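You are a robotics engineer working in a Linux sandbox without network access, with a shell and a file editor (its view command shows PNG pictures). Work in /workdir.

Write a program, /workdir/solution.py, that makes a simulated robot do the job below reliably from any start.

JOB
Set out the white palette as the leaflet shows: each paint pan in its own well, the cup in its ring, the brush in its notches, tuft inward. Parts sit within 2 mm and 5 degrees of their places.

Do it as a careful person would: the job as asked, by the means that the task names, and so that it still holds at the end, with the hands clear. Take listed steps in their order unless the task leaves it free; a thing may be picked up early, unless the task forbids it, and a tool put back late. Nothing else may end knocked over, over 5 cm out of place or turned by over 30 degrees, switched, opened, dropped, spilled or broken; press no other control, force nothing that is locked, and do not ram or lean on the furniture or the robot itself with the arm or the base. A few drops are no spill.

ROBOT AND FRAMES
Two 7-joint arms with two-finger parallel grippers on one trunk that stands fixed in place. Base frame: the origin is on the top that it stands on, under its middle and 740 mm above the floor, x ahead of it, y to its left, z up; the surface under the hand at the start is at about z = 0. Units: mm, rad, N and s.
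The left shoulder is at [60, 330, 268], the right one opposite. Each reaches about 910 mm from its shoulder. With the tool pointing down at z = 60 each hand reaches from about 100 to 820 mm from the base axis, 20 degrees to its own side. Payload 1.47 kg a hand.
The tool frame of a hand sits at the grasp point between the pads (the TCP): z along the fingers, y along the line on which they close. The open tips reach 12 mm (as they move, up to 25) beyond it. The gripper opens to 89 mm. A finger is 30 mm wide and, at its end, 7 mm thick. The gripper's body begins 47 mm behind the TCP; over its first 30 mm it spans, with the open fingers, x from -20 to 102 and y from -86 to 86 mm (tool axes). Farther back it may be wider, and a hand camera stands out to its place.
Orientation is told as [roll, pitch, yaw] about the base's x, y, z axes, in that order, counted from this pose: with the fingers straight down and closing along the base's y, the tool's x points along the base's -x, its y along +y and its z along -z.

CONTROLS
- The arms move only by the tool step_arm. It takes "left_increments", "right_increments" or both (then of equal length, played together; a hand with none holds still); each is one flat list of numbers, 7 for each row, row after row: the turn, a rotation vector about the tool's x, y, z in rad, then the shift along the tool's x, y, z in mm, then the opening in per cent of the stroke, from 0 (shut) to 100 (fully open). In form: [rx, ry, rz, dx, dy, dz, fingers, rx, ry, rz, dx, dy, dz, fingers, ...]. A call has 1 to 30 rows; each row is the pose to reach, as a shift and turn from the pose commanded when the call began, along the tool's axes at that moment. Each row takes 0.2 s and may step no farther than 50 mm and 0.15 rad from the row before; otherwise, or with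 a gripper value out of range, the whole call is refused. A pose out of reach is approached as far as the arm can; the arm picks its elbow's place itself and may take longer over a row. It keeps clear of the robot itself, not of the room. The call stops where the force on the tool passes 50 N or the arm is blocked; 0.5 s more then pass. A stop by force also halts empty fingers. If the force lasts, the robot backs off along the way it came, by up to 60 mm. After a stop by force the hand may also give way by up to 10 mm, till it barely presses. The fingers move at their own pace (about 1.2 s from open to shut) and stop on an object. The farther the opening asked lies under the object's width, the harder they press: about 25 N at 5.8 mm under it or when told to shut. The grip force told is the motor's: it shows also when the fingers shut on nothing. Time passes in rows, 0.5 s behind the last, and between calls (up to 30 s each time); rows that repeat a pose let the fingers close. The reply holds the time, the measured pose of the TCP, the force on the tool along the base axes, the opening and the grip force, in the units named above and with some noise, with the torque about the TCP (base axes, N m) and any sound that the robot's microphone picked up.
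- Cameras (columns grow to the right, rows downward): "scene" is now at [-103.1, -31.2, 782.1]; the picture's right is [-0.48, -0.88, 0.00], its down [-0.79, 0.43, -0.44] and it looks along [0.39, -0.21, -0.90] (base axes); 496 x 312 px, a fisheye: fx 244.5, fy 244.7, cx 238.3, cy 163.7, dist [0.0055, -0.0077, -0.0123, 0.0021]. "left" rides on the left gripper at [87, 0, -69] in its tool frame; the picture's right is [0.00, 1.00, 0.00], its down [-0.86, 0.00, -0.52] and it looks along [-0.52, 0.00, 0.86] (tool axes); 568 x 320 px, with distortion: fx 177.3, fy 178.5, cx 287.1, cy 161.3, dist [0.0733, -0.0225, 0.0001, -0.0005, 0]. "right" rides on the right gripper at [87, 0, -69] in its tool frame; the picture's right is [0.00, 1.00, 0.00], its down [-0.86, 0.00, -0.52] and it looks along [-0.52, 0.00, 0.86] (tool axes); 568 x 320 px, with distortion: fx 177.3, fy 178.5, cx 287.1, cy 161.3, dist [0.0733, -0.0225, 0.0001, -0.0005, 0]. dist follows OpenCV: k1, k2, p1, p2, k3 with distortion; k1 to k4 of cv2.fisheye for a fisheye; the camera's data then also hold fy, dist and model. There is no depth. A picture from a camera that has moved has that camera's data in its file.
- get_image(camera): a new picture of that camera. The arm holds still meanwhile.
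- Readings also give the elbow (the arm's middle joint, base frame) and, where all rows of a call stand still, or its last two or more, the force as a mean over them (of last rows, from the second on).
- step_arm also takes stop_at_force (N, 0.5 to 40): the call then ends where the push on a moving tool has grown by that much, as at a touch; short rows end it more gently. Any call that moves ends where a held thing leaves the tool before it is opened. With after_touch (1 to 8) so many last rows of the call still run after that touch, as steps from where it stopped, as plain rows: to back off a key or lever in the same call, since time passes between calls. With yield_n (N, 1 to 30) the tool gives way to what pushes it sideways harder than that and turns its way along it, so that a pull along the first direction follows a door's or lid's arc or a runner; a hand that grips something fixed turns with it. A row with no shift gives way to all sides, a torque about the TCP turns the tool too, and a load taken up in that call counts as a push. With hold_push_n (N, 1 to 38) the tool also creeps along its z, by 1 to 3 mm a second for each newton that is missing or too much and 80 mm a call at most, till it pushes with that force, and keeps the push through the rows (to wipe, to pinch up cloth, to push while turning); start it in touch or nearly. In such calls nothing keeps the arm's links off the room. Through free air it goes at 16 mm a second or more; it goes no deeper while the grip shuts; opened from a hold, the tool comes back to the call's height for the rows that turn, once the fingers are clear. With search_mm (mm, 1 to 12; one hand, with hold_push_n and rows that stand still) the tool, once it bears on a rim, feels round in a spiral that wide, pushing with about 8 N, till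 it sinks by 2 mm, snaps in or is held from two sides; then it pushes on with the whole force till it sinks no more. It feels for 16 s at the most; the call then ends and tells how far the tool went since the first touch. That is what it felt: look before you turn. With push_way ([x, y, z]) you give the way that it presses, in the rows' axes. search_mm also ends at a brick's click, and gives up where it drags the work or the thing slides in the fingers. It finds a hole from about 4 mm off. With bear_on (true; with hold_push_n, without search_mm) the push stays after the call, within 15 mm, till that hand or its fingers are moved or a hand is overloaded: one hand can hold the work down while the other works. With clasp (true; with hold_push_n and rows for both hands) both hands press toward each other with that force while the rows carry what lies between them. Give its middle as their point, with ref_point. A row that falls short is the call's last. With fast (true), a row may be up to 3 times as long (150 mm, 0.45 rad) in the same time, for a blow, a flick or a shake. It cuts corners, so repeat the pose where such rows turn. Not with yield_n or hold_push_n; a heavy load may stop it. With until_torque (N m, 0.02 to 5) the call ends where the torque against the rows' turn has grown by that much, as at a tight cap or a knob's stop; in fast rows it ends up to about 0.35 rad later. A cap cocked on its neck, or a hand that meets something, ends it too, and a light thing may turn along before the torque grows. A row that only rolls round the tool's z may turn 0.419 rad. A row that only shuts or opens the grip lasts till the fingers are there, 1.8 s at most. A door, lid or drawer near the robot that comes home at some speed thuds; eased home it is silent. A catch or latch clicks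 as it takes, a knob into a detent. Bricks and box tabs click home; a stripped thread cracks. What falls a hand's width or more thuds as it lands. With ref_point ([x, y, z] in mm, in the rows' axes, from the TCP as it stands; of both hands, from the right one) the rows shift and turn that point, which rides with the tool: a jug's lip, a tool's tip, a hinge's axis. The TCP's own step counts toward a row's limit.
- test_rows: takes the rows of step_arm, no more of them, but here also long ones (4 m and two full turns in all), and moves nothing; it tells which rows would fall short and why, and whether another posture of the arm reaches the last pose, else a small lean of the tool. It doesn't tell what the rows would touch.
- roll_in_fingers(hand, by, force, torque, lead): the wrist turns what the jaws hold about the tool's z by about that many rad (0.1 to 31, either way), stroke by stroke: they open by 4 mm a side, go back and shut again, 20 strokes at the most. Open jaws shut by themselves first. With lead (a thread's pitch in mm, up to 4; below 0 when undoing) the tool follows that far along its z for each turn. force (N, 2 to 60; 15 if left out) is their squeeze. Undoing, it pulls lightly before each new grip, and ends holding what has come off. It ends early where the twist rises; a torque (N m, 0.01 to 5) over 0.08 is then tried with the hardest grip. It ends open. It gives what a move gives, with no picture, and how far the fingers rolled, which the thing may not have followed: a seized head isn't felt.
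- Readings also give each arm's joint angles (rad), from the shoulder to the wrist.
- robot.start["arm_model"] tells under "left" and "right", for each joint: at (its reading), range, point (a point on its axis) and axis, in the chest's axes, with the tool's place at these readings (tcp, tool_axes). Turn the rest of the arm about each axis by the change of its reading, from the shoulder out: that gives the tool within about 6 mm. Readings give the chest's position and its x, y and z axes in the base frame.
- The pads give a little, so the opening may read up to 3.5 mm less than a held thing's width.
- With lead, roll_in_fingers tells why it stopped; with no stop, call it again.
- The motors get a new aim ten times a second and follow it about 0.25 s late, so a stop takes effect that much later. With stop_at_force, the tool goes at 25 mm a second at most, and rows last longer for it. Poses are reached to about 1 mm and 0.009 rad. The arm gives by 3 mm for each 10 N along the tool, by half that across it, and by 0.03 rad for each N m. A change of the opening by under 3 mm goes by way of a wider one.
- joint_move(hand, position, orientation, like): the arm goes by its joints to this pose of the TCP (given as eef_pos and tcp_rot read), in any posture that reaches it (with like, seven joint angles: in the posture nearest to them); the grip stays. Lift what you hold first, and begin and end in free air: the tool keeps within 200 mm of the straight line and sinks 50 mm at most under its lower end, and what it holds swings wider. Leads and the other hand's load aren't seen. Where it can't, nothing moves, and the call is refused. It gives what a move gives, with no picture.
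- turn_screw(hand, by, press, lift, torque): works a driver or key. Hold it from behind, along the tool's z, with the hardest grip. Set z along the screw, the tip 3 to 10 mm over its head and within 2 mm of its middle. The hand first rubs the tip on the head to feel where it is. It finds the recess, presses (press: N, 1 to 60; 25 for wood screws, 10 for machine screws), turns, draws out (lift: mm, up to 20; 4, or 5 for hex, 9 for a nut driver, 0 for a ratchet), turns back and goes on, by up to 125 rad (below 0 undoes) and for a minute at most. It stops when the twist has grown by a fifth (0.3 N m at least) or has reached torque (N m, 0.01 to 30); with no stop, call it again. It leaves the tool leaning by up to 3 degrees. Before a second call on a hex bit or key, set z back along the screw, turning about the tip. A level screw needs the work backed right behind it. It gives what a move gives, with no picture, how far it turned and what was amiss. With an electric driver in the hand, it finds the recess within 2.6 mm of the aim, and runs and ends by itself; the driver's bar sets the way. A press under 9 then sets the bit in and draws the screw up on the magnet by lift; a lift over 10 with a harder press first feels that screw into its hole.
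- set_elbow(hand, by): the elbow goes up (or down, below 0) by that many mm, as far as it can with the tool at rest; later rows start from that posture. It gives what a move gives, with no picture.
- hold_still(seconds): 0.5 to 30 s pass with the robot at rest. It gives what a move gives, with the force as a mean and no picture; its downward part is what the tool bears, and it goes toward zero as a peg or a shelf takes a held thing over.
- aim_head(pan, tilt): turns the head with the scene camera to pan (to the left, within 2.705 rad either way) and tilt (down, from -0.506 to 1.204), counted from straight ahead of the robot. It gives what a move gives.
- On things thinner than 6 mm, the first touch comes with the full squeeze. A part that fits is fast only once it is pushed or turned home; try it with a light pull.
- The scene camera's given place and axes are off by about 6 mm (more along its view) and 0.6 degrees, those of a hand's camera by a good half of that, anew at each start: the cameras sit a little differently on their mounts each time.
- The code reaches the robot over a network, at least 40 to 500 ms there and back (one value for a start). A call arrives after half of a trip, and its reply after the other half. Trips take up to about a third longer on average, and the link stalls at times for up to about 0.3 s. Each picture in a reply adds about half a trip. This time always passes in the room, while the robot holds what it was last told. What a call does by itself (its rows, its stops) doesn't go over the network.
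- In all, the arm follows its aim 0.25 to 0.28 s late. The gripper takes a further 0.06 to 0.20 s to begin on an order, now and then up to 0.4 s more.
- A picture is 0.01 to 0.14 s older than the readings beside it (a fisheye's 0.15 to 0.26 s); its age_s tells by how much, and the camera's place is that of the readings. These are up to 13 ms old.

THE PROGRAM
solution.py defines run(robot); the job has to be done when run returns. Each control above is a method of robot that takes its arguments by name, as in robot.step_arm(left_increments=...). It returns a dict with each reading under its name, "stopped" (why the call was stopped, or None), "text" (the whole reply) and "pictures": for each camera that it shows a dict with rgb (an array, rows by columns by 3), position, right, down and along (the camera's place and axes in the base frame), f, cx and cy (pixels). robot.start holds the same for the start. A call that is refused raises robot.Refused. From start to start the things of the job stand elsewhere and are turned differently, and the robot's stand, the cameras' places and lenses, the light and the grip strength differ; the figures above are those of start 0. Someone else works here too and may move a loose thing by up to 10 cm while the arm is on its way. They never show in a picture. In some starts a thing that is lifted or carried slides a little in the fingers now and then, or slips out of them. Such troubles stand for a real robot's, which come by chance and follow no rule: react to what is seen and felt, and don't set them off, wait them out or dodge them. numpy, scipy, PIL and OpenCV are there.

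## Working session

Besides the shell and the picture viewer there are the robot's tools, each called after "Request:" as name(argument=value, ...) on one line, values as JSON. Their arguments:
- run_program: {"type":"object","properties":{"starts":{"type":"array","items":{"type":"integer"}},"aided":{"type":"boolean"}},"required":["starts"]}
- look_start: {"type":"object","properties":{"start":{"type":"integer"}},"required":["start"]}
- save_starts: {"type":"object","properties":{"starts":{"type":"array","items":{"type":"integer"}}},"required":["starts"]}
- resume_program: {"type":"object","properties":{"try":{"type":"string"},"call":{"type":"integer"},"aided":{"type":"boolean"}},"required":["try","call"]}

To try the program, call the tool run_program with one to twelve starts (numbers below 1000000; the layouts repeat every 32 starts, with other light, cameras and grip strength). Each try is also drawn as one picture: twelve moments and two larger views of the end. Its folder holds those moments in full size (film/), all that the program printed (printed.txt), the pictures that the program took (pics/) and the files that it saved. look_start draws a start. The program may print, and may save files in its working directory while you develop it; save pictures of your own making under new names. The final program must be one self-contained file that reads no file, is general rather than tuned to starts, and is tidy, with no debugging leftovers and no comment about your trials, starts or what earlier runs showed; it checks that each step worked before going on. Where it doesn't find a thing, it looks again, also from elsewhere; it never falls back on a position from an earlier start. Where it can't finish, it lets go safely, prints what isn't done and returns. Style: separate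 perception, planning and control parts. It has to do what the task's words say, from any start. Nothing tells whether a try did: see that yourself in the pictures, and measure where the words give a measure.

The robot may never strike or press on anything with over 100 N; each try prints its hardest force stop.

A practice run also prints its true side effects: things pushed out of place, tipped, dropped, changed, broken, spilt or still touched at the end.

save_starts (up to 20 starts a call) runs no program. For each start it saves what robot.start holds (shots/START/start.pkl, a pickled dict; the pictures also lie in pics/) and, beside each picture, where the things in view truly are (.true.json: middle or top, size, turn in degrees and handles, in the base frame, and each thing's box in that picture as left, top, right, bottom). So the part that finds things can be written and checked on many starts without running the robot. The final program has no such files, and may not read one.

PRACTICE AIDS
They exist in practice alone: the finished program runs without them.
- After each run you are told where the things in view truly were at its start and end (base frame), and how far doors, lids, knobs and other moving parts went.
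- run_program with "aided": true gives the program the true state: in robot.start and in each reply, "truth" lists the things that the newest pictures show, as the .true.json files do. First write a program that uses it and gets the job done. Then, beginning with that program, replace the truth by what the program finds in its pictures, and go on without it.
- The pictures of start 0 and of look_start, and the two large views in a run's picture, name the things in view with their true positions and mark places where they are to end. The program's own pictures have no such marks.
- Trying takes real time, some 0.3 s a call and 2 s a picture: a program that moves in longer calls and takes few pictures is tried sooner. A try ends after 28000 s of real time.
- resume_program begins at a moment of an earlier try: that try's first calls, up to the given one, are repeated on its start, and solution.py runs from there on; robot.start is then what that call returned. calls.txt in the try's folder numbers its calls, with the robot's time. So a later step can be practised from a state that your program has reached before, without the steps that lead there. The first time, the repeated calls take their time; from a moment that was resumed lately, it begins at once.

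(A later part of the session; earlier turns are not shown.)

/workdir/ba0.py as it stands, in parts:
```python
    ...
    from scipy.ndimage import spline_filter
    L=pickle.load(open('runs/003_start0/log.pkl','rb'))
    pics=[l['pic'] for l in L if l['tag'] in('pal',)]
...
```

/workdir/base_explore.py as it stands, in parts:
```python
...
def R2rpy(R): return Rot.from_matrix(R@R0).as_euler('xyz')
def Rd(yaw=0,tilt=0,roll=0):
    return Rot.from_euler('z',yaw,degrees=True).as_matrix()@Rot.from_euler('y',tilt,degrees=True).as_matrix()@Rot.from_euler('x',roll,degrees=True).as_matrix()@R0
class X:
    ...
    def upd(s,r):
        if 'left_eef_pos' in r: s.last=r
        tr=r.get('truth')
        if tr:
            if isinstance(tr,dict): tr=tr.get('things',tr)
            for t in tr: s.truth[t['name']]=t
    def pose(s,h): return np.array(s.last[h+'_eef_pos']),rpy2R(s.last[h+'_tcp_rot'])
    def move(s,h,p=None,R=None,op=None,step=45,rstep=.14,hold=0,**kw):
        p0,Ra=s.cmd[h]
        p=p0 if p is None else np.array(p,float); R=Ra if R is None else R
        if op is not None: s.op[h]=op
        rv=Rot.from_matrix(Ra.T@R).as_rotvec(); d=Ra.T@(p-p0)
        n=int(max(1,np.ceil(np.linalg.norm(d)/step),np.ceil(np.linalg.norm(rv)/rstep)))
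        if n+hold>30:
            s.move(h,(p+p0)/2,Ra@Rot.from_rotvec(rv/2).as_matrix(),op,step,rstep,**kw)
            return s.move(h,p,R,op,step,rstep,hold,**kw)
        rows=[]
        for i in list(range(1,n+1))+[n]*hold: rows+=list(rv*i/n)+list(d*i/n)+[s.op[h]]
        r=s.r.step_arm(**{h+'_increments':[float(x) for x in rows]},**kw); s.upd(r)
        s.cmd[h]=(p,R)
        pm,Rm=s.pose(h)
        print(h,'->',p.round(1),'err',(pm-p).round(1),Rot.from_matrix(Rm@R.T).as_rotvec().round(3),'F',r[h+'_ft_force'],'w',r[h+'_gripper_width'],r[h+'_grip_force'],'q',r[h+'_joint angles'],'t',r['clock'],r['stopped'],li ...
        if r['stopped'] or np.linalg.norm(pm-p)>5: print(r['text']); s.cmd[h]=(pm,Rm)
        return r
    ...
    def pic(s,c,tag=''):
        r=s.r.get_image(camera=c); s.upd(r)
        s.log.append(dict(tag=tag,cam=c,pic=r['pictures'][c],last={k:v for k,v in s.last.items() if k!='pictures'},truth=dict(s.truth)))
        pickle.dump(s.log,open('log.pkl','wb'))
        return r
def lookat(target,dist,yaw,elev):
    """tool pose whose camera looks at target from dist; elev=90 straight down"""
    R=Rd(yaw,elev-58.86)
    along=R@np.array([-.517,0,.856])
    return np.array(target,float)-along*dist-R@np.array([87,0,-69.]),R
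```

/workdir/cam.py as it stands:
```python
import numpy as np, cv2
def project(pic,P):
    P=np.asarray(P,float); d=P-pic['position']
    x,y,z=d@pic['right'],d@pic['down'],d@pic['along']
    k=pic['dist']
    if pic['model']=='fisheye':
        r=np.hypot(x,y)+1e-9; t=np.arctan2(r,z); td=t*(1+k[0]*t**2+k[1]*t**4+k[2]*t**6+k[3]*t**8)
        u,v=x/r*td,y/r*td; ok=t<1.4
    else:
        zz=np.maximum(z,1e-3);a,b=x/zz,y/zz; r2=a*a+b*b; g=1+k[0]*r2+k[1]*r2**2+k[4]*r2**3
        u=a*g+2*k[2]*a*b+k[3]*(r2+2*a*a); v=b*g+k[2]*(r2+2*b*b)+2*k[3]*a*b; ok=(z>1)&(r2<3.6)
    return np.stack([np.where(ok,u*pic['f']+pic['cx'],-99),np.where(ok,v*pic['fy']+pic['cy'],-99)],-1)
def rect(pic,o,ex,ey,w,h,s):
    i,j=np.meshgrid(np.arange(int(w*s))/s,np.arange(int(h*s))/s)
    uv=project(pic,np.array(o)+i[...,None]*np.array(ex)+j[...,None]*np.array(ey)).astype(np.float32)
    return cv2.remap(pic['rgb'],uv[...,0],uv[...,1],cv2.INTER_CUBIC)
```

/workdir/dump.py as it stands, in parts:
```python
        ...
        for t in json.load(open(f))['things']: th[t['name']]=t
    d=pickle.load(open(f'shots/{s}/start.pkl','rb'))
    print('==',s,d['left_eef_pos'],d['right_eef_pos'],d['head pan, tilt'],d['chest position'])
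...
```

```bash
cd /workdir; python3 - <<'E'
s=open('base_explore.py').read()
s=s.replace("        if r['stopped'] or np.linalg.norm(pm-p)>5: print(r['text']); s.cmd[h]=(pm,Rm)","        if r['stopped'] or np.linalg.norm(pm-p)>5: s.cmd[h]=(pm,Rm)")
s=s.replace("r['clock'],r['stopped'],list(r.get('pictures',{})))","r['clock'],(r['stopped'] or '')[:70])")
s+='''
def test(x,h,poses):
    p0,Ra=x.cmd[h]; rows=[]
    for p,R in poses: rows+=list(Rot.from_matrix(Ra.T@R).as_rotvec())+list(Ra.T@(np.array(p)-p0))+[40]
    return x.r.test_rows(**{h+'_increments':[float(v) for v in rows]})['text']
B={'left':np.array([60,330,0.]),'right':np.array([60,-330,0.])}
def cyl(h,r,az,z): return B[h]+[r*np.cos(np.radians(az)),r*np.sin(np.radians(az)),z]
'''
open('base_explore.py','w').write(s)
E
cat base_explore.py > solution.py; cat >> solution.py <<'E'
import re
def run(robot):
    x=X(robot)
    x.move('left',[380,72,300])
    x.move('right',[380,-400,330])
    # heights by touch, closed fingers
    a=np.radians(-91.3);Rp=Rot.from_euler('z',a).as_matrix();c=np.array([271,-3,0.])
    x.move('left',c+[0,0,100],Rd(-1),op=0,hold=8)
    for nm,q in[('plate',[-20,-25]),('plate',[15,35]),('mix',[93,50]),('ring',[103,-25]),('notch',[-30,50]),('table',[-50,-110])]:
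        p=c+Rp@[*q,0]
        x.move('left',p+[0,0,75],Rd(89 if nm in('plate','mix') else -1),hold=2)
        r=x.move('left',p+[0,0,15],stop_at_force=2,step=2.5)
        print('TOUCH',nm,r['left_eef_pos'],r['left_ft_force'])
        x.move('left',p+[0,0,90])
    x.move('left',c+[0,0,150],Rd(0),op=100)
    for yaw,el,d in[(0,90,200),(0,60,190),(45,75,180),(90,90,170),(90,60,190),(135,75,180),(180,90,200),(180,60,190),(225,75,200),(180,60,190),(90,60,190),(0,60,190),(0,90,300)]:
        p,R=lookat(c+[0,0,15],d,yaw,el); x.move('left',p,R,hold=2); x.pic('left','pal')
    x.move('left',cyl('left',350,0,200),Rd(90))
    x.move('left',cyl('left',350,0,120),Rd(180))
    for az in (0,-50,50):
      for tilt in (0,25):
        for rel in (20,60,90,135,180,225,270,300,340):
            if az and rel not in(90,180,270): continue
            Rt=Rot.from_rotvec(np.radians(tilt)*np.array([-np.sin(np.radians(az)),np.cos(np.radians(az)),0])).as_matrix()
            R=Rt@Rd(az+rel)
            rs=list(range(300,60,-10))
            poses=[(cyl('left',350,az/2,120),Rd(az/2+(180+rel)/2)),(cyl('left',350,az,25),R)]+[(cyl('left',r,az,25),R) for r in rs]
            t=test(x,'left',poses); m=re.search(r'row (\d+)',t)
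            print('IN az',az,'tilt',tilt,'rel',rel,'first short r',([0,0,0]+rs)[int(m.group(1))] if m else None,t[t.find('('):][:150])
    for tilt in(0,-25):
      for rel in(30,90,180,270):
        R=Rot.from_euler('y',tilt,degrees=True).as_matrix()@Rd(rel);rs=list(range(600,860,10))
        poses=[(cyl('left',350,0,120),Rd((180+rel)/2)),(cyl('left',350,0,25),R)]+[(cyl('left',r,0,25),R) for r in rs]
        t=test(x,'left',poses); m=re.search(r'row (\d+)',t)
        print('OUT tilt',tilt,'rel',rel,'first short r',([0,0,0]+rs)[int(m.group(1))] if m else None,t[t.find('('):][:100])
    print()
    print('\n'*30)
E
sed -i 's/    print(.\\n.\*30)/    print("."*3000)/' solution.py
```

```text
(no output)
```

Request:
run_program(starts=[0])

```text
start 0: the program ran to its end; ended at 113 s after 88 calls; force stops 0; side effects: none; picture: runs/005_start0/film.png
truly, at the start (base frame, mm): watercolour palette middle [271.0, -3.0, 15.0], turned -91.0 degrees; yellow paint pan middle [401.0, 50.0, 6.0], turned -28.0 degrees; orange paint pan middle [350.0, 256.0, 6.0], turned -49.0 degrees; red paint pan middle [127.0, -70.0, 6.0], turned 164.0 degrees; pink paint pan middle [275.0, 256.0, 6.0], turned 58.0 degrees; purple paint pan middle [86.0, -130.0, 6.0], turned 52.0 degrees; blue paint pan middle [333.0, -418.0, 6.0], turned -3.0 degrees; green paint pan middle [147.0, -149.0, 6.0], turned -63.0 degrees; beige paint pan middle [397.0, 125.0, 6.0], turned 175.0 degrees; brown paint pan middle [152.0, 232.0, 6.0], turned 166.0 degrees; grey paint pan middle [472.0, 295.0, 6.0], turned -125.0 degrees; black paint pan middle [320.0, -243.0, 6.0], turned -81.0 degrees; small water cup middle [383.0, 198.0, 17.0], turned -172.0 degrees; watercolour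 brush middle [394.0, -268.0, 15.0], turned 13.0 degrees; palette leaflet middle [577.0, 7.0, 133.0], turned -91.0 degrees; easel mast middle [360.0, -480.0, 6.0], turned 0.0 degrees
truly, at the end (base frame, mm): watercolour palette middle [271.0, -3.0, 15.0], turned -91.0 degrees; yellow paint pan middle [401.0, 50.0, 6.0], turned -28.0 degrees; orange paint pan middle [350.0, 256.0, 6.0], turned -49.0 degrees; red paint pan middle [127.0, -70.0, 6.0], turned 164.0 degrees; pink paint pan middle [275.0, 256.0, 6.0], turned 58.0 degrees; purple paint pan middle [86.0, -130.0, 6.0], turned 52.0 degrees; blue paint pan middle [333.0, -418.0, 6.0], turned -3.0 degrees; teal paint pan middle [246.0, -388.0, 6.0], turned 153.0 degrees; green paint pan middle [147.0, -149.0, 6.0], turned -63.0 degrees; beige paint pan middle [397.0, 125.0, 6.0], turned 175.0 degrees; brown paint pan middle [152.0, 232.0, 6.0], turned 166.0 degrees; grey paint pan middle [472.0, 295.0, 6.0], turned -125.0 degrees; black paint pan middle [320.0, -243.0, 6.0], turned -81.0 degrees; small water cup middle [383.0, 198.0, 17.0], turned -172.0 degrees; watercolour brush middle [394.0, -268.0, 15.0], turned 13.0 degrees; easel mast middle [360.0, -480.0, 6.0], turned 0.0 degrees
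................................................................................................................................................................................................................................................................................................................................................................................................................................................................................................................................................................................................................................................................................................................................................................................................................................................................................................................................................................................................................................................................................................................................................................................................................................................................................................................................................................................................................................................................................................................................................................................................................................................................................................................................................................................................................................................................................................................................................................................................................................................................................................................................................................................................................................................................................................................................................................................................................................................................................................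...................................................................................................
```

```bash
cd /workdir; grep -E "^(TOUCH|IN|OUT)" runs/005_start0/printed.txt | sed 's/(1 is at the shoulder)//; s/another posture of the arm reaches the last pose/OTHER/; s/no clear posture reaches the last pose from here/NONE/' | cut -c1-150; grep "^left ->" runs/005_start0/printed.txt | tail -17 | cut -c1-170
sed -e "s#runs/003_start0#runs/005_start0#" ba0.py > ba1.py; python3 ba1.py | tail -3
```

```text
TOUCH plate [247.0, 16.7, 40.3] [-0.2, 0.2, 0.3]
TOUCH plate [305.0, -18.8, 40.5] [0.4, -0.1, 1.4]
TOUCH mix [319.3, -96.9, 36.4] [0.3, -0.1, -0.1]
TOUCH ring [243.1, -105.4, 40.4] [-0.4, -0.1, 0.8]
TOUCH notch [321.5, 26.6, 52.8] [0.3, 0.1, 1.0]
TOUCH table [162.8, 48.0, 24.3] [0.5, 0.0, 0.2]
IN az 0 tilt 0 rel 20 first short r 230 (row 10: the arm would meet the robot's body; short by 10.0 mm and 0.0 rad; NONE)
IN az 0 tilt 0 rel 60 first short r 230 (row 10: the arm would meet the robot's body; short by 10.0 mm and 0.0 rad; NONE)
IN az 0 tilt 0 rel 90 first short r 220 (row 11: the arm would meet the robot's body; short by 8.0 mm and 0.0 rad; NONE)
IN az 0 tilt 0 rel 135 first short r 210 (row 12: the arm would meet the robot's body; short by 9.0 mm and 0.0 rad; NONE)
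IN az 0 tilt 0 rel 180 first short r 210 (row 12: the arm would meet the robot's body; short by 10.0 mm and 0.0 rad; NONE)
IN az 0 tilt 0 rel 225 first short r 210 (row 12: the arm would meet the robot's body; short by 9.0 mm and 0.0 rad; NONE)
IN az 0 tilt 0 rel 270 first short r 220 (row 11: the arm would meet the robot's body; short by 8.0 mm and 0.0 rad; NONE)
IN az 0 tilt 0 rel 300 first short r 210 (row 12: the arm would meet the robot's body; short by 10.0 mm and 0.0 rad; NONE)
IN az 0 tilt 0 rel 340 first short r 200 (row 13: joint 4, 7 at its end ; short by 11.0 mm and 0.0 rad; NONE)
IN az 0 tilt 25 rel 20 first short r 120 (row 21: the arm would meet the robot's body; short by 10.0 mm and 0.0 rad; NONE)
IN az 0 tilt 25 rel 60 first short r 130 (row 20: the arm would meet the robot's body; short by 10.0 mm and 0.0 rad; NONE)
IN az 0 tilt 25 rel 90 first short r 130 (row 20: the arm would meet the robot's body; short by 10.0 mm and 0.0 rad; NONE)
IN az 0 tilt 25 rel 135 first short r 120 (row 21: the arm would meet the robot's body; short by 10.0 mm and 0.0 rad; NONE)
IN az 0 tilt 25 rel 180 first short r 100 (row 23: the arm would meet the robot's body; short by 10.0 mm and 0.0 rad; NONE)
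IN az 0 tilt 25 rel 225 first short r 130 (row 20: the arm would meet the robot's body; short by 5.0 mm and 0.0 rad; NONE)
IN az 0 tilt 25 rel 270 first short r 130 (row 20: the arm would meet the robot's body; short by 10.0 mm and 0.0 rad; NONE)
IN az 0 tilt 25 rel 300 first short r 130 (row 20: the arm would meet the robot's body; short by 6.0 mm and 0.0 rad; NONE)
IN az 0 tilt 25 rel 340 first short r 120 (row 21: the arm would meet the robot's body; short by 10.0 mm and 0.0 rad; NONE)
IN az -50 tilt 0 rel 90 first short r 200 (row 13: the arm would meet the robot's body; short by 9.0 mm and 0.0 rad; NONE)
IN az -50 tilt 0 rel 180 first short r 200 (row 13: the arm would meet the robot's body; short by 8.0 mm and 0.0 rad; NONE)
IN az -50 tilt 0 rel 270 first short r 200 (row 13: the arm would meet the robot's body; short by 7.0 mm and 0.0 rad; NONE)
IN az -50 tilt 25 rel 90 first short r 120 (row 21: the arm would meet the robot's body; short by 12.0 mm and 0.0 rad; NONE)
IN az -50 tilt 25 rel 180 first short r 100 (row 23: the arm would meet the robot's body; short by 9.0 mm and 0.0 rad; NONE)
IN az -50 tilt 25 rel 270 first short r 120 (row 21: the arm would meet the robot's body; short by 13.0 mm and 0.0 rad; NONE)
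IN az 50 tilt 0 rel 90 first short r 230 (row 10: the arm would meet the robot's body; short by 11.0 mm and 0.0 rad; NONE)
IN az 50 tilt 0 rel 180 first short r 230 (row 10: the arm would meet the robot's body; short by 11.0 mm and 0.0 rad; NONE)
IN az 50 tilt 0 rel 270 first short r 230 (row 10: the arm would meet the robot's body; short by 10.0 mm and 0.0 rad; NONE)
IN az 50 tilt 25 rel 90 first short r 130 (row 20: the arm would meet the robot's body; short by 10.0 mm and 0.0 rad; NONE)
IN az 50 tilt 25 rel 180 first short r 110 (row 22: the arm would meet the robot's body; short by 10.0 mm and 0.0 rad; NONE)
IN az 50 tilt 25 rel 270 first short r 130 (row 20: the arm would meet the robot's body; short by 10.0 mm and 0.0 rad; NONE)
OUT tilt 0 rel 30 first short r 730 (row 16: the arm is stretched; short by 6.0 mm and 0.0 rad; no clear posture reaches the last pose f
OUT tilt 0 rel 90 first short r 730 (row 16: joint 1 at its end ; short by 6.0 mm and 0.0 rad; no clear posture re
OUT tilt 0 rel 180 first short r 730 (row 16: joint 1 at its end ; short by 6.0 mm and 0.0 rad; no clear posture re
OUT tilt 0 rel 270 first short r 730 (row 16: joint 1 at its end ; short by 6.0 mm and 0.0 rad; no clear posture re
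OUT tilt -25 rel 30 first short r 830 (row 26: the arm is stretched; short by 11.0 mm and 0.0 rad; no clear posture reaches the last pose 
OUT tilt -25 rel 90 first short r 830 (row 26: the arm is stretched; short by 11.0 mm and 0.0 rad; no clear posture reaches the last pose 
OUT tilt -25 rel 180 first short r 830 (row 26: the arm is stretched; short by 11.0 mm and 0.0 rad; no clear posture reaches the last pose 
OUT tilt -25 rel 270 first short r 830 (row 26: the arm is stretched; short by 12.0 mm and 0.0 rad; no clear posture reaches the last pose 
left -> [162.2  49.5  90. ] err [-0.4  0.9  1.3] [-0.005  0.002 -0.002] F [-0.1, -0.9, 0.4] w 0.0 20.4 q [-1.014, 0.572, 2.147, 2.793, -0.675, 0.805, -1.442] t 53.3 
left -> [271.  -3. 150.] err [-2.5  0.9  2.9] [0.002 0.    0.007] F [-0.1, -0.5, -0.3] w 62.4 0.1 q [-0.871, 0.442, 1.934, 2.412, -0.51, 0.963, -1.728] t 54.8 
left -> [309.8  -3.  111. ] err [-0.8  1.9  1.4] [ 0.002 -0.     0.001] F [-0.5, 0.4, -0.1] w 88.8 0.1 q [-0.387, 0.735, 1.278, 2.054, -0.288, 1.23, -2.059] t 56.8 
left -> [261.6  -3.  108.8] err [-1.2  0.8 -0.2] [ 0.002 -0.002  0.007] F [0.8, -0.2, -0.4] w 88.8 0.0 q [-0.757, 0.326, 1.778, 2.482, -0.436, 0.791, -1.782] t 59.2 
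left -> [283.6   9.6  98.4] err [-0.6  0.7 -0.5] [ 0.005 -0.003  0.005] F [-0.8, 0.7, -0.7] w 88.8 0.0 q [-0.862, 0.37, 1.684, 2.538, -0.152, 0.641, -1.4] t 62.1 
left -> [271.   35.8  81. ] err [0.  1.  0.9] [0.    0.    0.003] F [-1.1, 0.2, -0.8] w 88.8 0.1 q [-1.114, 0.639, 1.538, 2.843, -1.145, 0.145, -0.093] t 65.8 
left -> [271.  -12.4 108.8] err [ 0.5  0.3 -0.1] [ 0.001 -0.002  0.003] F [0.1, -0.1, -0.1] w 88.8 0.1 q [-0.62, 0.503, 1.651, 2.433, -0.675, 0.857, -0.051] t 68.2 
left -> [258.4   9.6  98.4] err [-0.7  0.5 -0.2] [-0.002  0.     0.001] F [0.6, 1.1, 0.0] w 88.8 0.1 q [-1.155, 0.367, 2.082, 2.733, -0.899, 0.454, 0.922] t 71.2 
left -> [232.2  -3.  111. ] err [-0.3  0.8  0.1] [-0.004 -0.003  0.004] F [-0.3, -0.1, 0.2] w 88.8 0.0 q [-1.192, 0.195, 2.505, 2.641, -1.004, 0.789, 2.1] t 74.0 
left -> [280.4  -3.  108.8] err [ 0.2 -0.2 -0.8] [-0.002  0.001  0.004] F [0.0, 0.3, 0.2] w 88.8 0.1 q [-1.119, 0.089, 2.108, 2.475, -0.143, 0.705, 1.103] t 76.5 
left -> [262.1 -11.9 117.7] err [0.  0.8 0.1] [ 0.002 -0.002  0.002] F [0.4, -1.2, -0.2] w 88.8 0.1 q [-1.079, -0.002, 2.239, 2.377, -0.339, 0.897, 2.176] t 79.3 
left -> [280.4  -3.  108.8] err [-0.4  1.6  0.8] [ 0.    -0.005  0.002] F [0.9, -0.8, 0.5] w 88.8 0.2 q [-1.129, 0.106, 2.119, 2.482, -0.171, 0.71, 1.124] t 82.2 
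left -> [271.  -12.4 108.8] err [-0.1  0.9  0.6] [ 0.001 -0.002  0.005] F [-0.4, -0.3, -0.2] w 88.8 0.1 q [-0.918, 0.134, 1.93, 2.473, -0.182, 0.705, -0.415] t 86.3 
left -> [261.6  -3.  108.8] err [-0.1  0.3  0.2] [ 0.002 -0.002  0.003] F [0.0, 0.1, 0.0] w 88.8 0.1 q [-0.714, 0.391, 1.737, 2.47, -0.517, 0.82, -1.728] t 90.4 
left -> [309.8  -3.  211. ] err [-0.9  1.9  0.7] [ 0.002 -0.002  0.002] F [0.0, 0.0, -0.4] w 88.8 0.0 q [-0.513, 0.693, 1.508, 1.932, -0.22, 1.459, -2.0] t 92.9 
left -> [410. 330. 200.] err [ -38.5 -122.8    6.2] [-0.156  0.153 -0.564] F [-0.1, -0.7, 0.1] w 88.8 0.0 q [-1.733, 0.621, 2.149, 2.395, -0.34, 1.255, -1.468] t 96.8 sto
left -> [410. 330. 120.] err [0.9 0.9 0.4] [0.    0.    0.001] F [0.1, -0.2, 0.2] w 88.8 0.0 q [-2.365, 0.318, 2.353, 2.611, -0.319, 0.784, 0.243] t 100.8 
[   0.319   -2.049    5.902   -0.004    0.002    0.004    0.008   -0.445   -0.279   -0.005    0.004   -0.     270.      -2.19    -1.592   14.785
  270.001  149.948   20.587   31.412 -111.477   32.9     -0.08   -49.908] [(293, 0.17), (269, 0.16), (289, 0.14), (293, 0.13), (292, 0.16), (293, 0.12), (292, 0.17), (263, 0.14), (308, 0.11), (264, 0.15), (292, 0.16), (269, 0.13), (314, 0.19)]
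[0.065 0.075 0.17  0.    0.    0.001 0.001 0.068 0.072 0.002 0.002 0.    0.014 0.016 0.001 0.053 0.01  0.043 0.021 0.03  0.036 0.01  0.025 0.028]
```

```bash
cd /workdir; grep "^left ->" runs/005_start0/printed.txt | cut -c1-260 | sed 's/F \[[^]]*\]//' | awk 'NR<27 || NR>40'; grep -h "^left ->" runs/005_start0/printed.txt | grep -i stop | tail -1
python3 - <<'E'
import pickle
L=pickle.load(open('/workdir/runs/005_start0/log.pkl','rb'))
for l in L: print(l['last']['left_eef_pos'],l['last']['left_elbow'])
print(L[0]['last'].keys())
E
```

```text
left -> [380.  72. 300.] err [ 0.7 -0.7 -0.3] [ 0.    -0.002  0.   ]  w 88.6 0.1 q [0.103, -0.265, 0.511, 2.072, 0.133, 1.302, -2.578] t 1.6 
left -> [271.  -3. 100.] err [-1.1 -0.5  0.6] [ 0.002 -0.001  0.003]  w 0.0 20.2 q [0.243, -0.054, 0.77, 2.492, 0.056, 0.689, -2.187] t 6.8 
left -> [246.5  17.6  75. ] err [ 0.6 -0.2  0.3] [ 0.004  0.002 -0.002]  w 0.0 20.3 q [0.099, -0.106, 0.948, 2.611, 0.152, 0.6, -0.67] t 10.5 
left -> [246.5  17.6  15. ] err [ 0.5 -0.9 25.3] [ 0.004  0.002 -0.002]  w 0.0 19.0 q [0.079, 0.08, 0.932, 2.625, -0.141, 0.476, -0.454] t 14.4 stopped in row 16 (left hand): the force on the tool changed by as muc
left -> [246.5  17.6  90. ] err [-0.9  0.7  0.4] [-0.004 -0.004  0.003]  w 0.0 20.2 q [0.112, -0.183, 0.942, 2.606, 0.243, 0.658, -0.737] t 15.7 
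left -> [305.7 -18.8  75. ] err [1.8 1.3 1.8] [-0.    -0.004  0.001]  w 0.0 20.1 q [0.024, 0.187, 0.922, 2.389, -0.25, 0.651, -0.452] t 17.3 
left -> [305.7 -18.8  15. ] err [-0.7 -0.  25.5] [-0.    -0.004  0.001]  w 0.0 20.7 q [0.119, 0.305, 0.812, 2.395, -0.419, 0.571, -0.323] t 21.3 stopped in row 16 (left hand): the force on the tool changed by as muc
left -> [305.7 -18.8  90. ] err [-1.2 -0.2  0.2] [-0.002  0.    -0.   ]  w 0.0 20.3 q [0.005, 0.136, 0.953, 2.388, -0.18, 0.679, -0.494] t 22.6 
left -> [318.9 -97.1  75. ] err [-0.6  1.7  2. ] [0.    0.    0.002]  w 0.0 20.4 q [0.25, 0.436, 0.812, 2.103, -0.45, 0.78, -0.244] t 24.3 
left -> [318.9 -97.1  15. ] err [ 0.4  0.2 21.4] [0.    0.    0.002]  w 0.0 19.1 q [0.316, 0.531, 0.728, 2.1, -0.545, 0.705, -0.183] t 28.6 stopped in row 18 (left hand): the force on the tool changed by as muc
left -> [318.9 -97.1  90. ] err [ 0.4  0.9 -0.2] [-0.002  0.    -0.   ]  w 0.0 20.6 q [0.241, 0.412, 0.824, 2.093, -0.417, 0.805, -0.267] t 30.1 
left -> [ 243.7 -105.4   75. ] err [-0.5  0.   0.4] [-0.001  0.002 -0.002]  w 0.0 20.4 q [0.084, 0.545, 1.134, 2.182, -0.684, 0.834, -1.506] t 33.7 
left -> [ 243.7 -105.4   15. ] err [-0.6  0.  25.4] [-0.001  0.002 -0.002]  w 0.0 18.9 q [0.166, 0.607, 1.028, 2.185, -0.771, 0.773, -1.45] t 37.7 stopped in row 16 (left hand): the force on the tool changed by as muc
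left -> [ 243.7 -105.4   90. ] err [ 1.2 -0.3 -0.2] [-0.002 -0.002  0.002]  w 0.0 20.3 q [0.054, 0.517, 1.169, 2.175, -0.642, 0.857, -1.532] t 38.9 
left -> [321.7  25.9  75. ] err [-1.4 -0.7 -1. ] [-0.002  0.002 -0.002]  w 0.0 20.2 q [-0.583, 0.387, 1.422, 2.457, -0.602, 0.717, -1.855] t 40.9 
left -> [321.7  25.9  15. ] err [-0.2  0.7 37.8] [-0.002  0.002 -0.002]  w 0.0 20.3 q [-0.466, 0.414, 1.283, 2.463, -0.667, 0.668, -1.815] t 43.8 stopped in row 10 (left hand): the force on the tool changed by as muc
left -> [321.7  25.9  90. ] err [-1.2  0.4  0.1] [-0.001 -0.004  0.   ]  w 0.0 20.0 q [-0.695, 0.37, 1.545, 2.457, -0.557, 0.75, -1.887] t 44.8 
left -> [162.2  49.5  75. ] err [ 0.2  0.5 -0.6] [-0.002  0.002 -0.002]  w 0.0 20.1 q [-1.004, 0.48, 2.115, 2.805, -0.649, 0.709, -1.47] t 46.9 
left -> [162.2  49.5  15. ] err [ 0.6 -1.5  9.3] [-0.002  0.     0.   ]  w 0.0 20.3 q [-0.735, 0.215, 1.831, 2.833, -0.529, 0.415, -1.566] t 52.1 stopped in row 22 (left hand): the force on the tool changed by as muc
left -> [162.2  49.5  90. ] err [-0.4  0.9  1.3] [-0.005  0.002 -0.002]  w 0.0 20.4 q [-1.014, 0.572, 2.147, 2.793, -0.675, 0.805, -1.442] t 53.3 
left -> [271.  -3. 150.] err [-2.5  0.9  2.9] [0.002 0.    0.007]  w 62.4 0.1 q [-0.871, 0.442, 1.934, 2.412, -0.51, 0.963, -1.728] t 54.8 
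left -> [309.8  -3.  111. ] err [-0.8  1.9  1.4] [ 0.002 -0.     0.001]  w 88.8 0.1 q [-0.387, 0.735, 1.278, 2.054, -0.288, 1.23, -2.059] t 56.8 
left -> [261.6  -3.  108.8] err [-1.2  0.8 -0.2] [ 0.002 -0.002  0.007]  w 88.8 0.0 q [-0.757, 0.326, 1.778, 2.482, -0.436, 0.791, -1.782] t 59.2 
left -> [283.6   9.6  98.4] err [-0.6  0.7 -0.5] [ 0.005 -0.003  0.005]  w 88.8 0.0 q [-0.862, 0.37, 1.684, 2.538, -0.152, 0.641, -1.4] t 62.1 
left -> [271.   35.8  81. ] err [0.  1.  0.9] [0.    0.    0.003]  w 88.8 0.1 q [-1.114, 0.639, 1.538, 2.843, -1.145, 0.145, -0.093] t 65.8 
left -> [271.  -12.4 108.8] err [ 0.5  0.3 -0.1] [ 0.001 -0.002  0.003]  w 88.8 0.1 q [-0.62, 0.503, 1.651, 2.433, -0.675, 0.857, -0.051] t 68.2 
left -> [410. 330. 200.] err [ -38.5 -122.8    6.2] [-0.156  0.153 -0.564] F [-0.1, -0.7, 0.1] w 88.8 0.0 q [-1.733, 0.621, 2.149, 2.395, -0.34, 1.255, -1.468] t 96.8 stopped in row 9 (left hand): the arm was blocked; the commanded pose 
[309.0, -1.1, 112.4] [269.8, 363.7, 476.3]
[260.4, -2.2, 108.6] [156.4, 349.7, 550.3]
[283.0, 10.3, 97.9] [163.9, 371.3, 541.7]
[271.0, 36.8, 81.9] [182.5, 465.5, 502.3]
[271.5, -12.1, 108.7] [199.0, 365.3, 525.4]
[257.7, 10.1, 98.2] [135.9, 387.5, 549.9]
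[231.9, -2.2, 111.1] [94.1, 331.2, 561.8]
[280.6, -3.2, 108.0] [100.8, 311.9, 563.6]
[262.1, -11.1, 117.8] [81.4, 281.1, 561.2]
[280.0, -1.4, 109.6] [101.2, 314.8, 563.0]
[270.9, -11.5, 109.4] [111.7, 314.8, 562.8]
[261.5, -2.7, 109.0] [174.8, 359.9, 541.8]
[308.9, -1.1, 211.7] [251.0, 379.2, 490.7]
dict_keys(['stopped', 'text', 'clock', 'left_eef_pos', 'left_tcp_rot', 'left_ft_force', 'left_mean force', 'left_moment', 'left_gripper_width', 'left_grip_force', 'left_joint angles', 'left_elbow', 'right_eef_pos', 'right_tcp_rot', 'right_ft_force', 'right_mean force', 'right_moment', 'right_gripper_width', 'right_grip_force', 'right_joint angles', 'right_elbow', "left joints allow a turn about the tool's z of", 'chest position', 'chest axes', 'head pan, tilt'])
```

View /workdir/runs/005_start0/film.png

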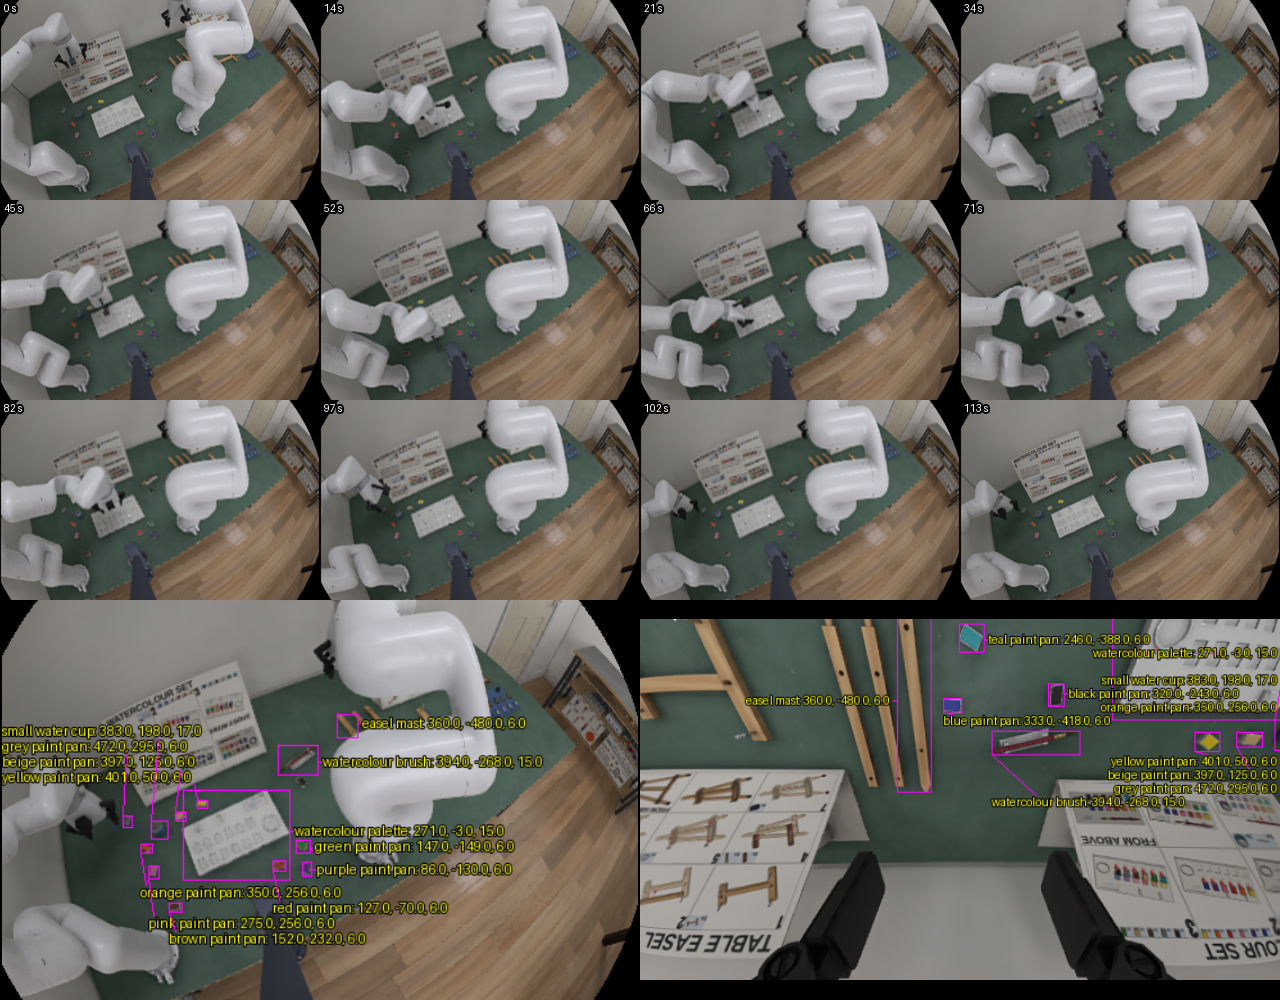

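```bash
cd /workdir; python3 - <<'E'
import pickle,numpy as np,cv2
from cam import *
ims=[]
for s in (0,1,2,5,7,8,9,10,11,12,14,15):
    d=pickle.load(open(f'shots/{s}/start.pkl','rb'))
    im=rect(d['pictures']['scene'],[800,1200,0],[0,-1,0],[-1,0,0],2000,1000,.32)
    im=np.ascontiguousarray(im)
    for y in range(-600,1201,200): cv2.line(im,(int((1200-y)*.32),0),(int((1200-y)*.32),320),(255,255,0) if y==600 else (0,0,255) if y==0 else (90,90,90),1)
    for x in range(0,801,200): cv2.line(im,(0,int((800-x)*.32)),(640,int((800-x)*.32)),(255,255,0) if x==600 else (90,90,90),1)
    cv2.putText(im,str(s),(5,20),0,.7,(255,0,0),2);ims.append(im)
cv2.imwrite('v/a.png',np.vstack([np.hstack(ims[i:i+3]) for i in range(0,len(ims),3)])[...,::-1])
from scipy.spatial.transform import Rotation as Rot
d=pickle.load(open(f'shots/0/start.pkl','rb'));m=d['arm_model']['left']
def fk(m,q):
    R=np.eye(3);t=np.zeros(3);out=[]
    for a,p,q0,qq in zip(m['axis'],m['point'],m['at'],q):
        a=np.array(a)/np.linalg.norm(a);out.append((R@p+t+[0,0,268],R@a))
        Q=Rot.from_rotvec(a*(qq-q0)).as_matrix();t=t+R@(p-Q@p);R=R@Q
    return out,R@m['tcp']+t+[0,0,268],R@np.array(m['tool_axes']).T
np.set_printoptions(precision=2,suppress=True)
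for q in([-1.733, 0.621, 2.149, 2.395, -0.34, 1.255, -1.468],[0]*7):
    o,t,R=fk(m,q);print(*o,t,R,sep='\n')
o,t,R=fk(d['arm_model']['right'],[0]*7);print(*o,t,R,sep='\n')
E
```

```text
(array([ 60., 330., 268.]), array([ 0.,  0., -1.]))
(array([ 60., 330., 268.]), array([-0.99, -0.16,  0.  ]))
(array([ 32.45, 498.28, 506.34]), array([ 0.09, -0.57, -0.81]))
(array([ 79.64, 482.33, 523.01]), array([ 0.43,  0.76, -0.49]))
(array([358.34, 280.42, 453.44]), array([-0.68,  0.63,  0.38]))
(array([358.34, 280.42, 453.44]), array([ 0.6 ,  0.77, -0.2 ]))
(array([399.2 , 222.75, 352.46]), array([0.19, 0.1 , 0.98]))
[371.2  207.2  206.12]
[[-0.52 -0.83 -0.19]
 [-0.83  0.54 -0.1 ]
 [ 0.19  0.1  -0.98]]
(array([ 60., 330., 268.]), array([ 0.,  0., -1.]))
(array([ 60., 330., 268.]), array([-0.,  1.,  0.]))
(array([ 60.  , 330.01, 561.06]), array([-0., -0., -1.]))
(array([112.53, 330.02, 561.02]), array([-0.,  1.,  0.]))
(array([ 35.07, 329.98, 903.47]), array([-0.,  0., -1.]))
(array([ 35.07, 329.98, 903.47]), array([-0.,  1., -0.]))
(array([ -40.96,  330.  , 1000.49]), array([-0.,  0., -1.]))
[ -40.94  329.98 1150.29]
[[-1.  0.  0.]
 [-0. -1. -0.]
 [ 0. -0.  1.]]
(array([  60., -330.,  268.]), array([0., 0., 1.]))
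(array([  60., -330.,  268.]), array([-0.,  1.,  0.]))
(array([  60.03, -329.95,  561.05]), array([ 0., -0.,  1.]))
(array([ 112.51, -329.93,  561.06]), array([0., 1., 0.]))
(array([  35.04, -330.05,  903.57]), array([ 0., -0.,  1.]))
(array([  35.04, -330.05,  903.57]), array([0., 1., 0.]))
(array([ -41.  , -330.01, 1000.63]), array([ 0., -0.,  1.]))
[ -41.01 -330.01 1150.43]
[[-1. -0.  0.]
 [ 0. -1. -0.]
 [ 0. -0.  1.]]
```

View /workdir/v/a.png

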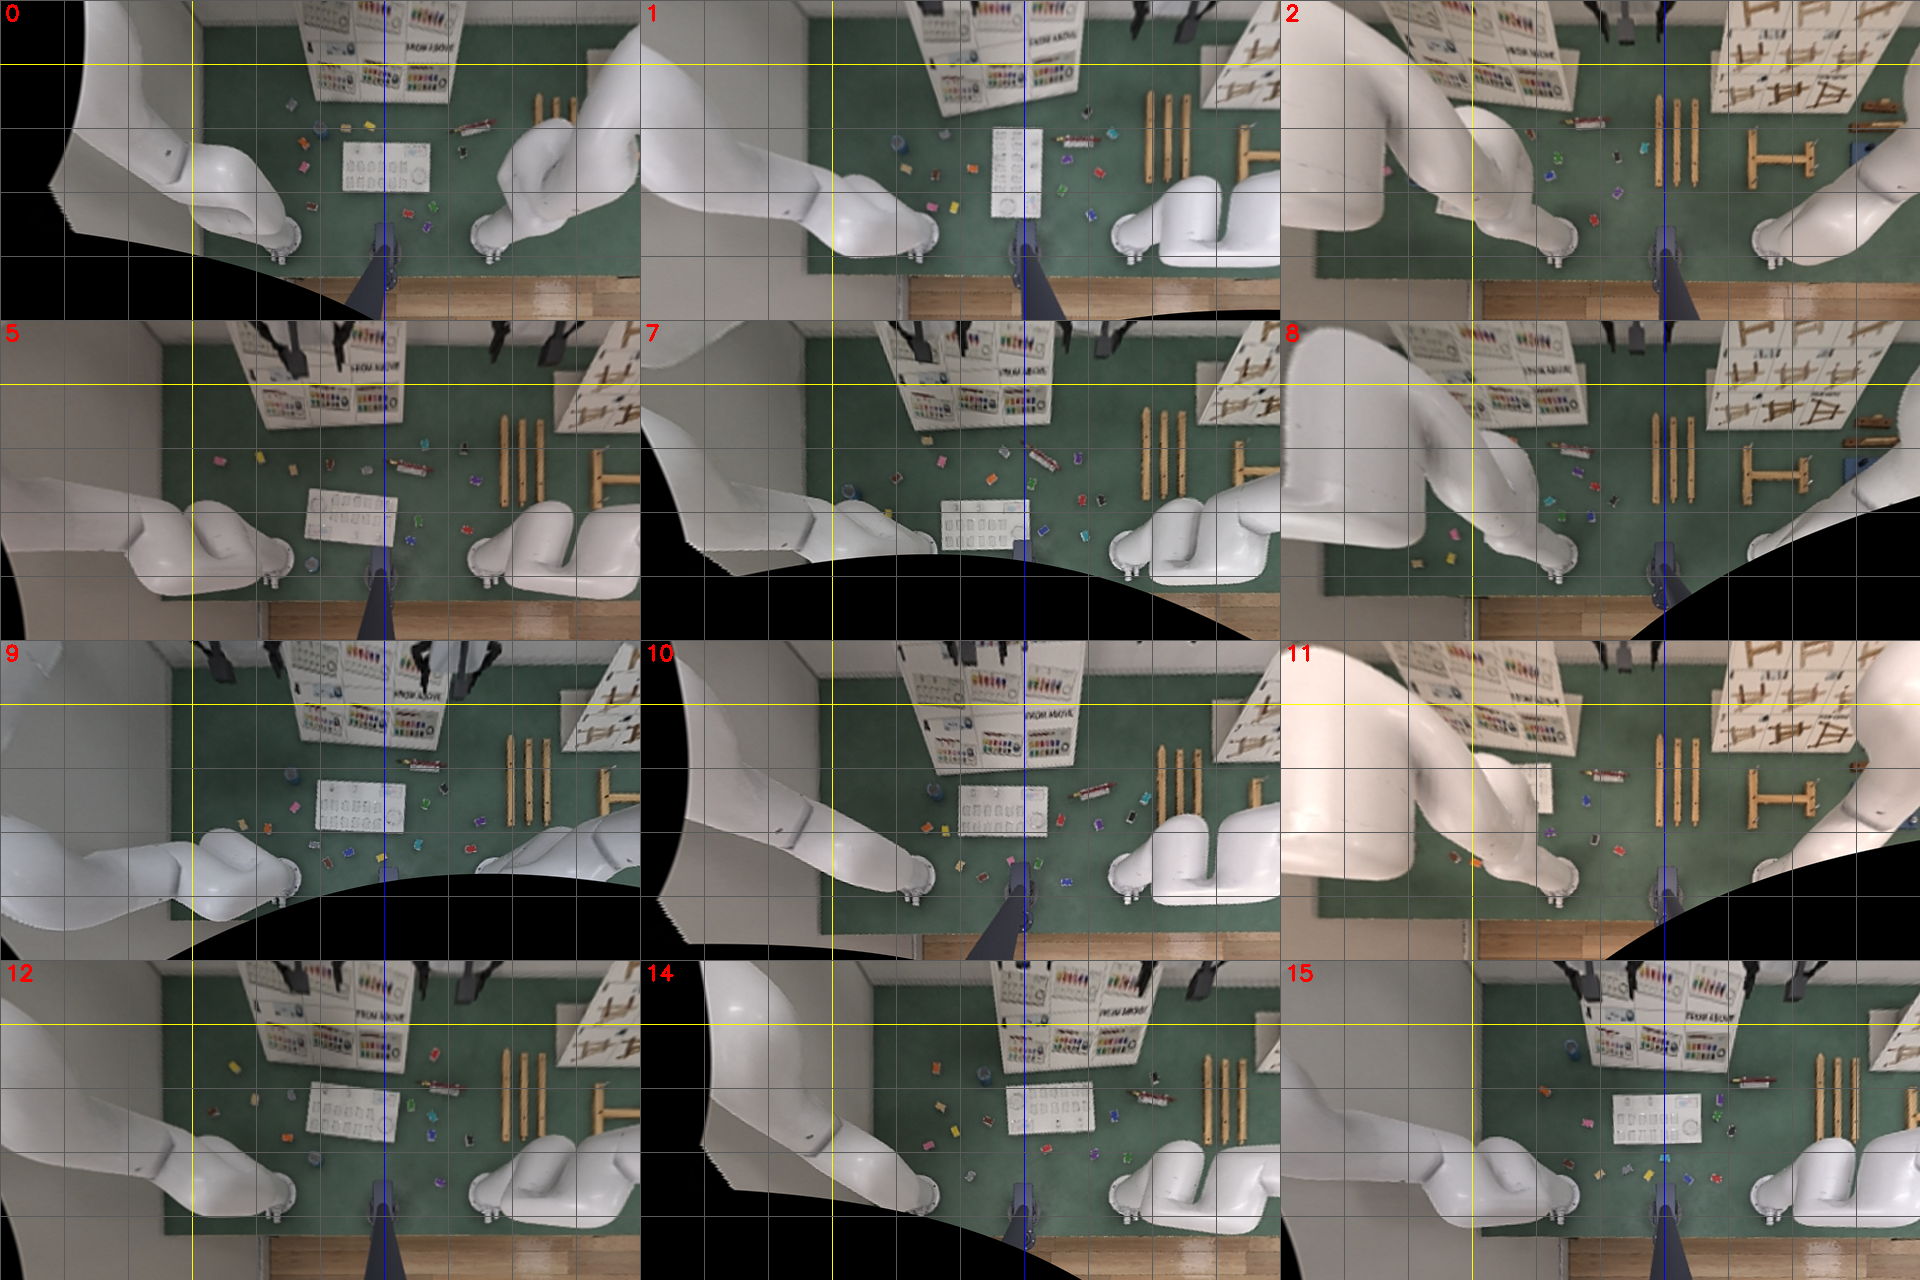

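```bash
cd /workdir; cat >> base_explore.py <<'E'
def rod(a,t):
    K=np.array([[0,-a[2],a[1]],[a[2],0,-a[0]],[-a[1],a[0],0]]);return np.eye(3)+np.sin(t)*K+(1-np.cos(t))*K@K
def fk(m,q):
    R=np.eye(3);t=np.array([0,0,268.]);P=[];A=[]
    for a,p,q0,qq in zip(m['axis'],m['point'],m['at'],q):
        a=np.array(a)/np.linalg.norm(a);P.append(R@p+t);A.append(R@a)
        Q=rod(a,qq-q0);t=t+R@(p-Q@p);R=R@Q
    return np.array(P),np.array(A),R@m['tcp']+t,R@np.array(m['tool_axes']).T
def ik(m,h,p,R,j3=0):
    sg=-1 if h=='left' else 1
    w=p-247*R[:,2]-B[h];az=np.arctan2(w[1],w[0]);yaw=np.arctan2(-R[1,0],-R[0,0])
    q=np.array([sg*az,0.1,0,2.2,0,.85,sg*((az-yaw)%(2*np.pi)-np.pi)])
    for jj in np.linspace(0,j3,5):
      q[0]-=jj-q[2];q[2]=jj
      for it in range(30):
        P,A,t,Rt=fk(m,q);J=np.vstack([np.cross(A,t-P).T,A.T*200]);J[:,2]=0
        e=np.r_[p-t,200*Rot.from_matrix(R@Rt.T).as_rotvec()]
        d=J.T@np.linalg.solve(J@J.T+np.eye(6)*10,e);q+=d*min(1,.4/abs(d).max())
        if np.linalg.norm(e)<.01:break
    return q
E
cat base_explore.py > solution.py; cat >> solution.py <<'E'
def run(robot):
    x=X(robot);M=robot.start['arm_model']
    def J(h,p,R,j3=0):
        p=np.array(p,float);q=ik(M[h],h,p,R,j3);t=x.last['clock']
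        try: r=robot.joint_move(hand=h,position=list(map(float,p)),orientation=list(map(float,R2rpy(R))),like=list(map(float,q)))
        except robot.Refused as e: print('REFUSED',e);return
        x.upd(r);x.cmd[h]=(p,R);pm,Rm=x.pose(h)
        print('JM',h,p.round(),'want',q.round(2),'got',np.round(r[h+'_joint angles'],2),'err',(pm-p).round(1),Rot.from_matrix(Rm@R.T).as_rotvec().round(3),'dt %.1f'%(r['clock']-t),r['stopped'],'fkerr',(fk(M[h],r[h+'_joint angles'])[2]-pm).round(1))
        return r
    x.move('left',[380,72,320])
    r=J('right',[380,-330,350],Rd(90));print(r['text'][-600:])
    J('left',[380,330,350],Rd(90))
    r=robot.aim_head(pan=0,tilt=1.0);x.upd(r);x.pic('scene')
    J('right',[380,-330,350],Rd(180))
    J('left',[380,330,350],Rd(180));x.pic('scene')
    for p,yaw in[([300,50,90],90),([300,50,90],0),([300,-150,90],180),([330,330,100],90)]:
        p=np.array(p,float)
        J('left',p+[0,0,60],Rd(yaw))
        J('left',p,Rd(yaw));x.pic('scene')
        x.move('left',p-[0,0,30],step=10)
        x.move('left',p,step=10)
        x.move('left',p,hold=10)
        x.move('left',p-[0,0,30],step=3,stop_at_force=3)
        x.move('left',p,step=30)
        J('left',p+[0,0,60],Rd(yaw))
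    p=np.array([350,100,90.]);J('left',p,Rd(90))
    for d in [[0,0,0]]*2+[[.3*k,0,0] for k in(1,2,3,4,5,6,5,4,3,2,1,0)]+[[0,.3*k,0] for k in(1,2,3,4,5,6,5,4,3,2,1,0)]+[[0,0,-k] for k in (2,4,6,8,10,12,14)]:
        r=x.move('left',p+d,hold=1);print('FINE',np.round(d,1),(np.array(r['left_eef_pos'])-p).round(1),r['left_tcp_rot'])
    print('.'*3000)
E
```

```text
(no output)
```

Request:
run_program(starts=[0], aided=true)

```text
start 0: the program ran to its end; ended at 122 s after 78 calls; force stops 0; side effects: none; picture: runs/006_start0/film.png
truly, at the start (base frame, mm): watercolour palette middle [271.0, -3.0, 15.0], turned -91.0 degrees; yellow paint pan middle [401.0, 50.0, 6.0], turned -28.0 degrees; orange paint pan middle [350.0, 256.0, 6.0], turned -49.0 degrees; red paint pan middle [127.0, -70.0, 6.0], turned 164.0 degrees; pink paint pan middle [275.0, 256.0, 6.0], turned 58.0 degrees; purple paint pan middle [86.0, -130.0, 6.0], turned 52.0 degrees; blue paint pan middle [333.0, -418.0, 6.0], turned -3.0 degrees; green paint pan middle [147.0, -149.0, 6.0], turned -63.0 degrees; beige paint pan middle [397.0, 125.0, 6.0], turned 175.0 degrees; brown paint pan middle [152.0, 232.0, 6.0], turned 166.0 degrees; grey paint pan middle [472.0, 295.0, 6.0], turned -125.0 degrees; black paint pan middle [320.0, -243.0, 6.0], turned -81.0 degrees; small water cup middle [383.0, 198.0, 17.0], turned -172.0 degrees; watercolour brush middle [394.0, -268.0, 15.0], turned 13.0 degrees; palette leaflet middle [577.0, 7.0, 133.0], turned -91.0 degrees; easel mast middle [360.0, -480.0, 6.0], turned 0.0 degrees
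truly, at the end (base frame, mm): watercolour palette middle [266.0, 96.0, 15.0], turned -92.0 degrees; yellow paint pan middle [401.0, 50.0, 6.0], turned -28.0 degrees; orange paint pan middle [350.0, 256.0, 6.0], turned -49.0 degrees; red paint pan middle [127.0, -70.0, 6.0], turned 164.0 degrees; pink paint pan middle [275.0, 256.0, 6.0], turned 58.0 degrees; purple paint pan middle [86.0, -130.0, 6.0], turned 52.0 degrees; blue paint pan middle [333.0, -418.0, 6.0], turned -3.0 degrees; teal paint pan middle [246.0, -388.0, 6.0], turned 153.0 degrees; green paint pan middle [147.0, -149.0, 6.0], turned -63.0 degrees; beige paint pan middle [397.0, 125.0, 6.0], turned 175.0 degrees; brown paint pan middle [152.0, 232.0, 6.0], turned 166.0 degrees; grey paint pan middle [472.0, 295.0, 6.0], turned -125.0 degrees; black paint pan middle [320.0, -243.0, 6.0], turned -81.0 degrees; small water cup middle [383.0, 198.0, 17.0], turned -172.0 degrees; watercolour brush middle [394.0, -268.0, 15.0], turned 13.0 degrees; palette leaflet middle [577.0, 7.0, 133.0], turned -91.0 degrees
......................................................................................................................................................................................................................................................................................................................................................................................................................................................................................................................................................................................................................................................................................................................................................................................................................................................................................................................................................................................................................................................................................................................................................................................................................................................................................................................................................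.............................................................................................................................................................................................................................................................................................................................................................................................................................................................................................................................................................................................................................................................................................................................................................................................................................................................................................................................................................................................................................................................................................................................................................................................................................................
```

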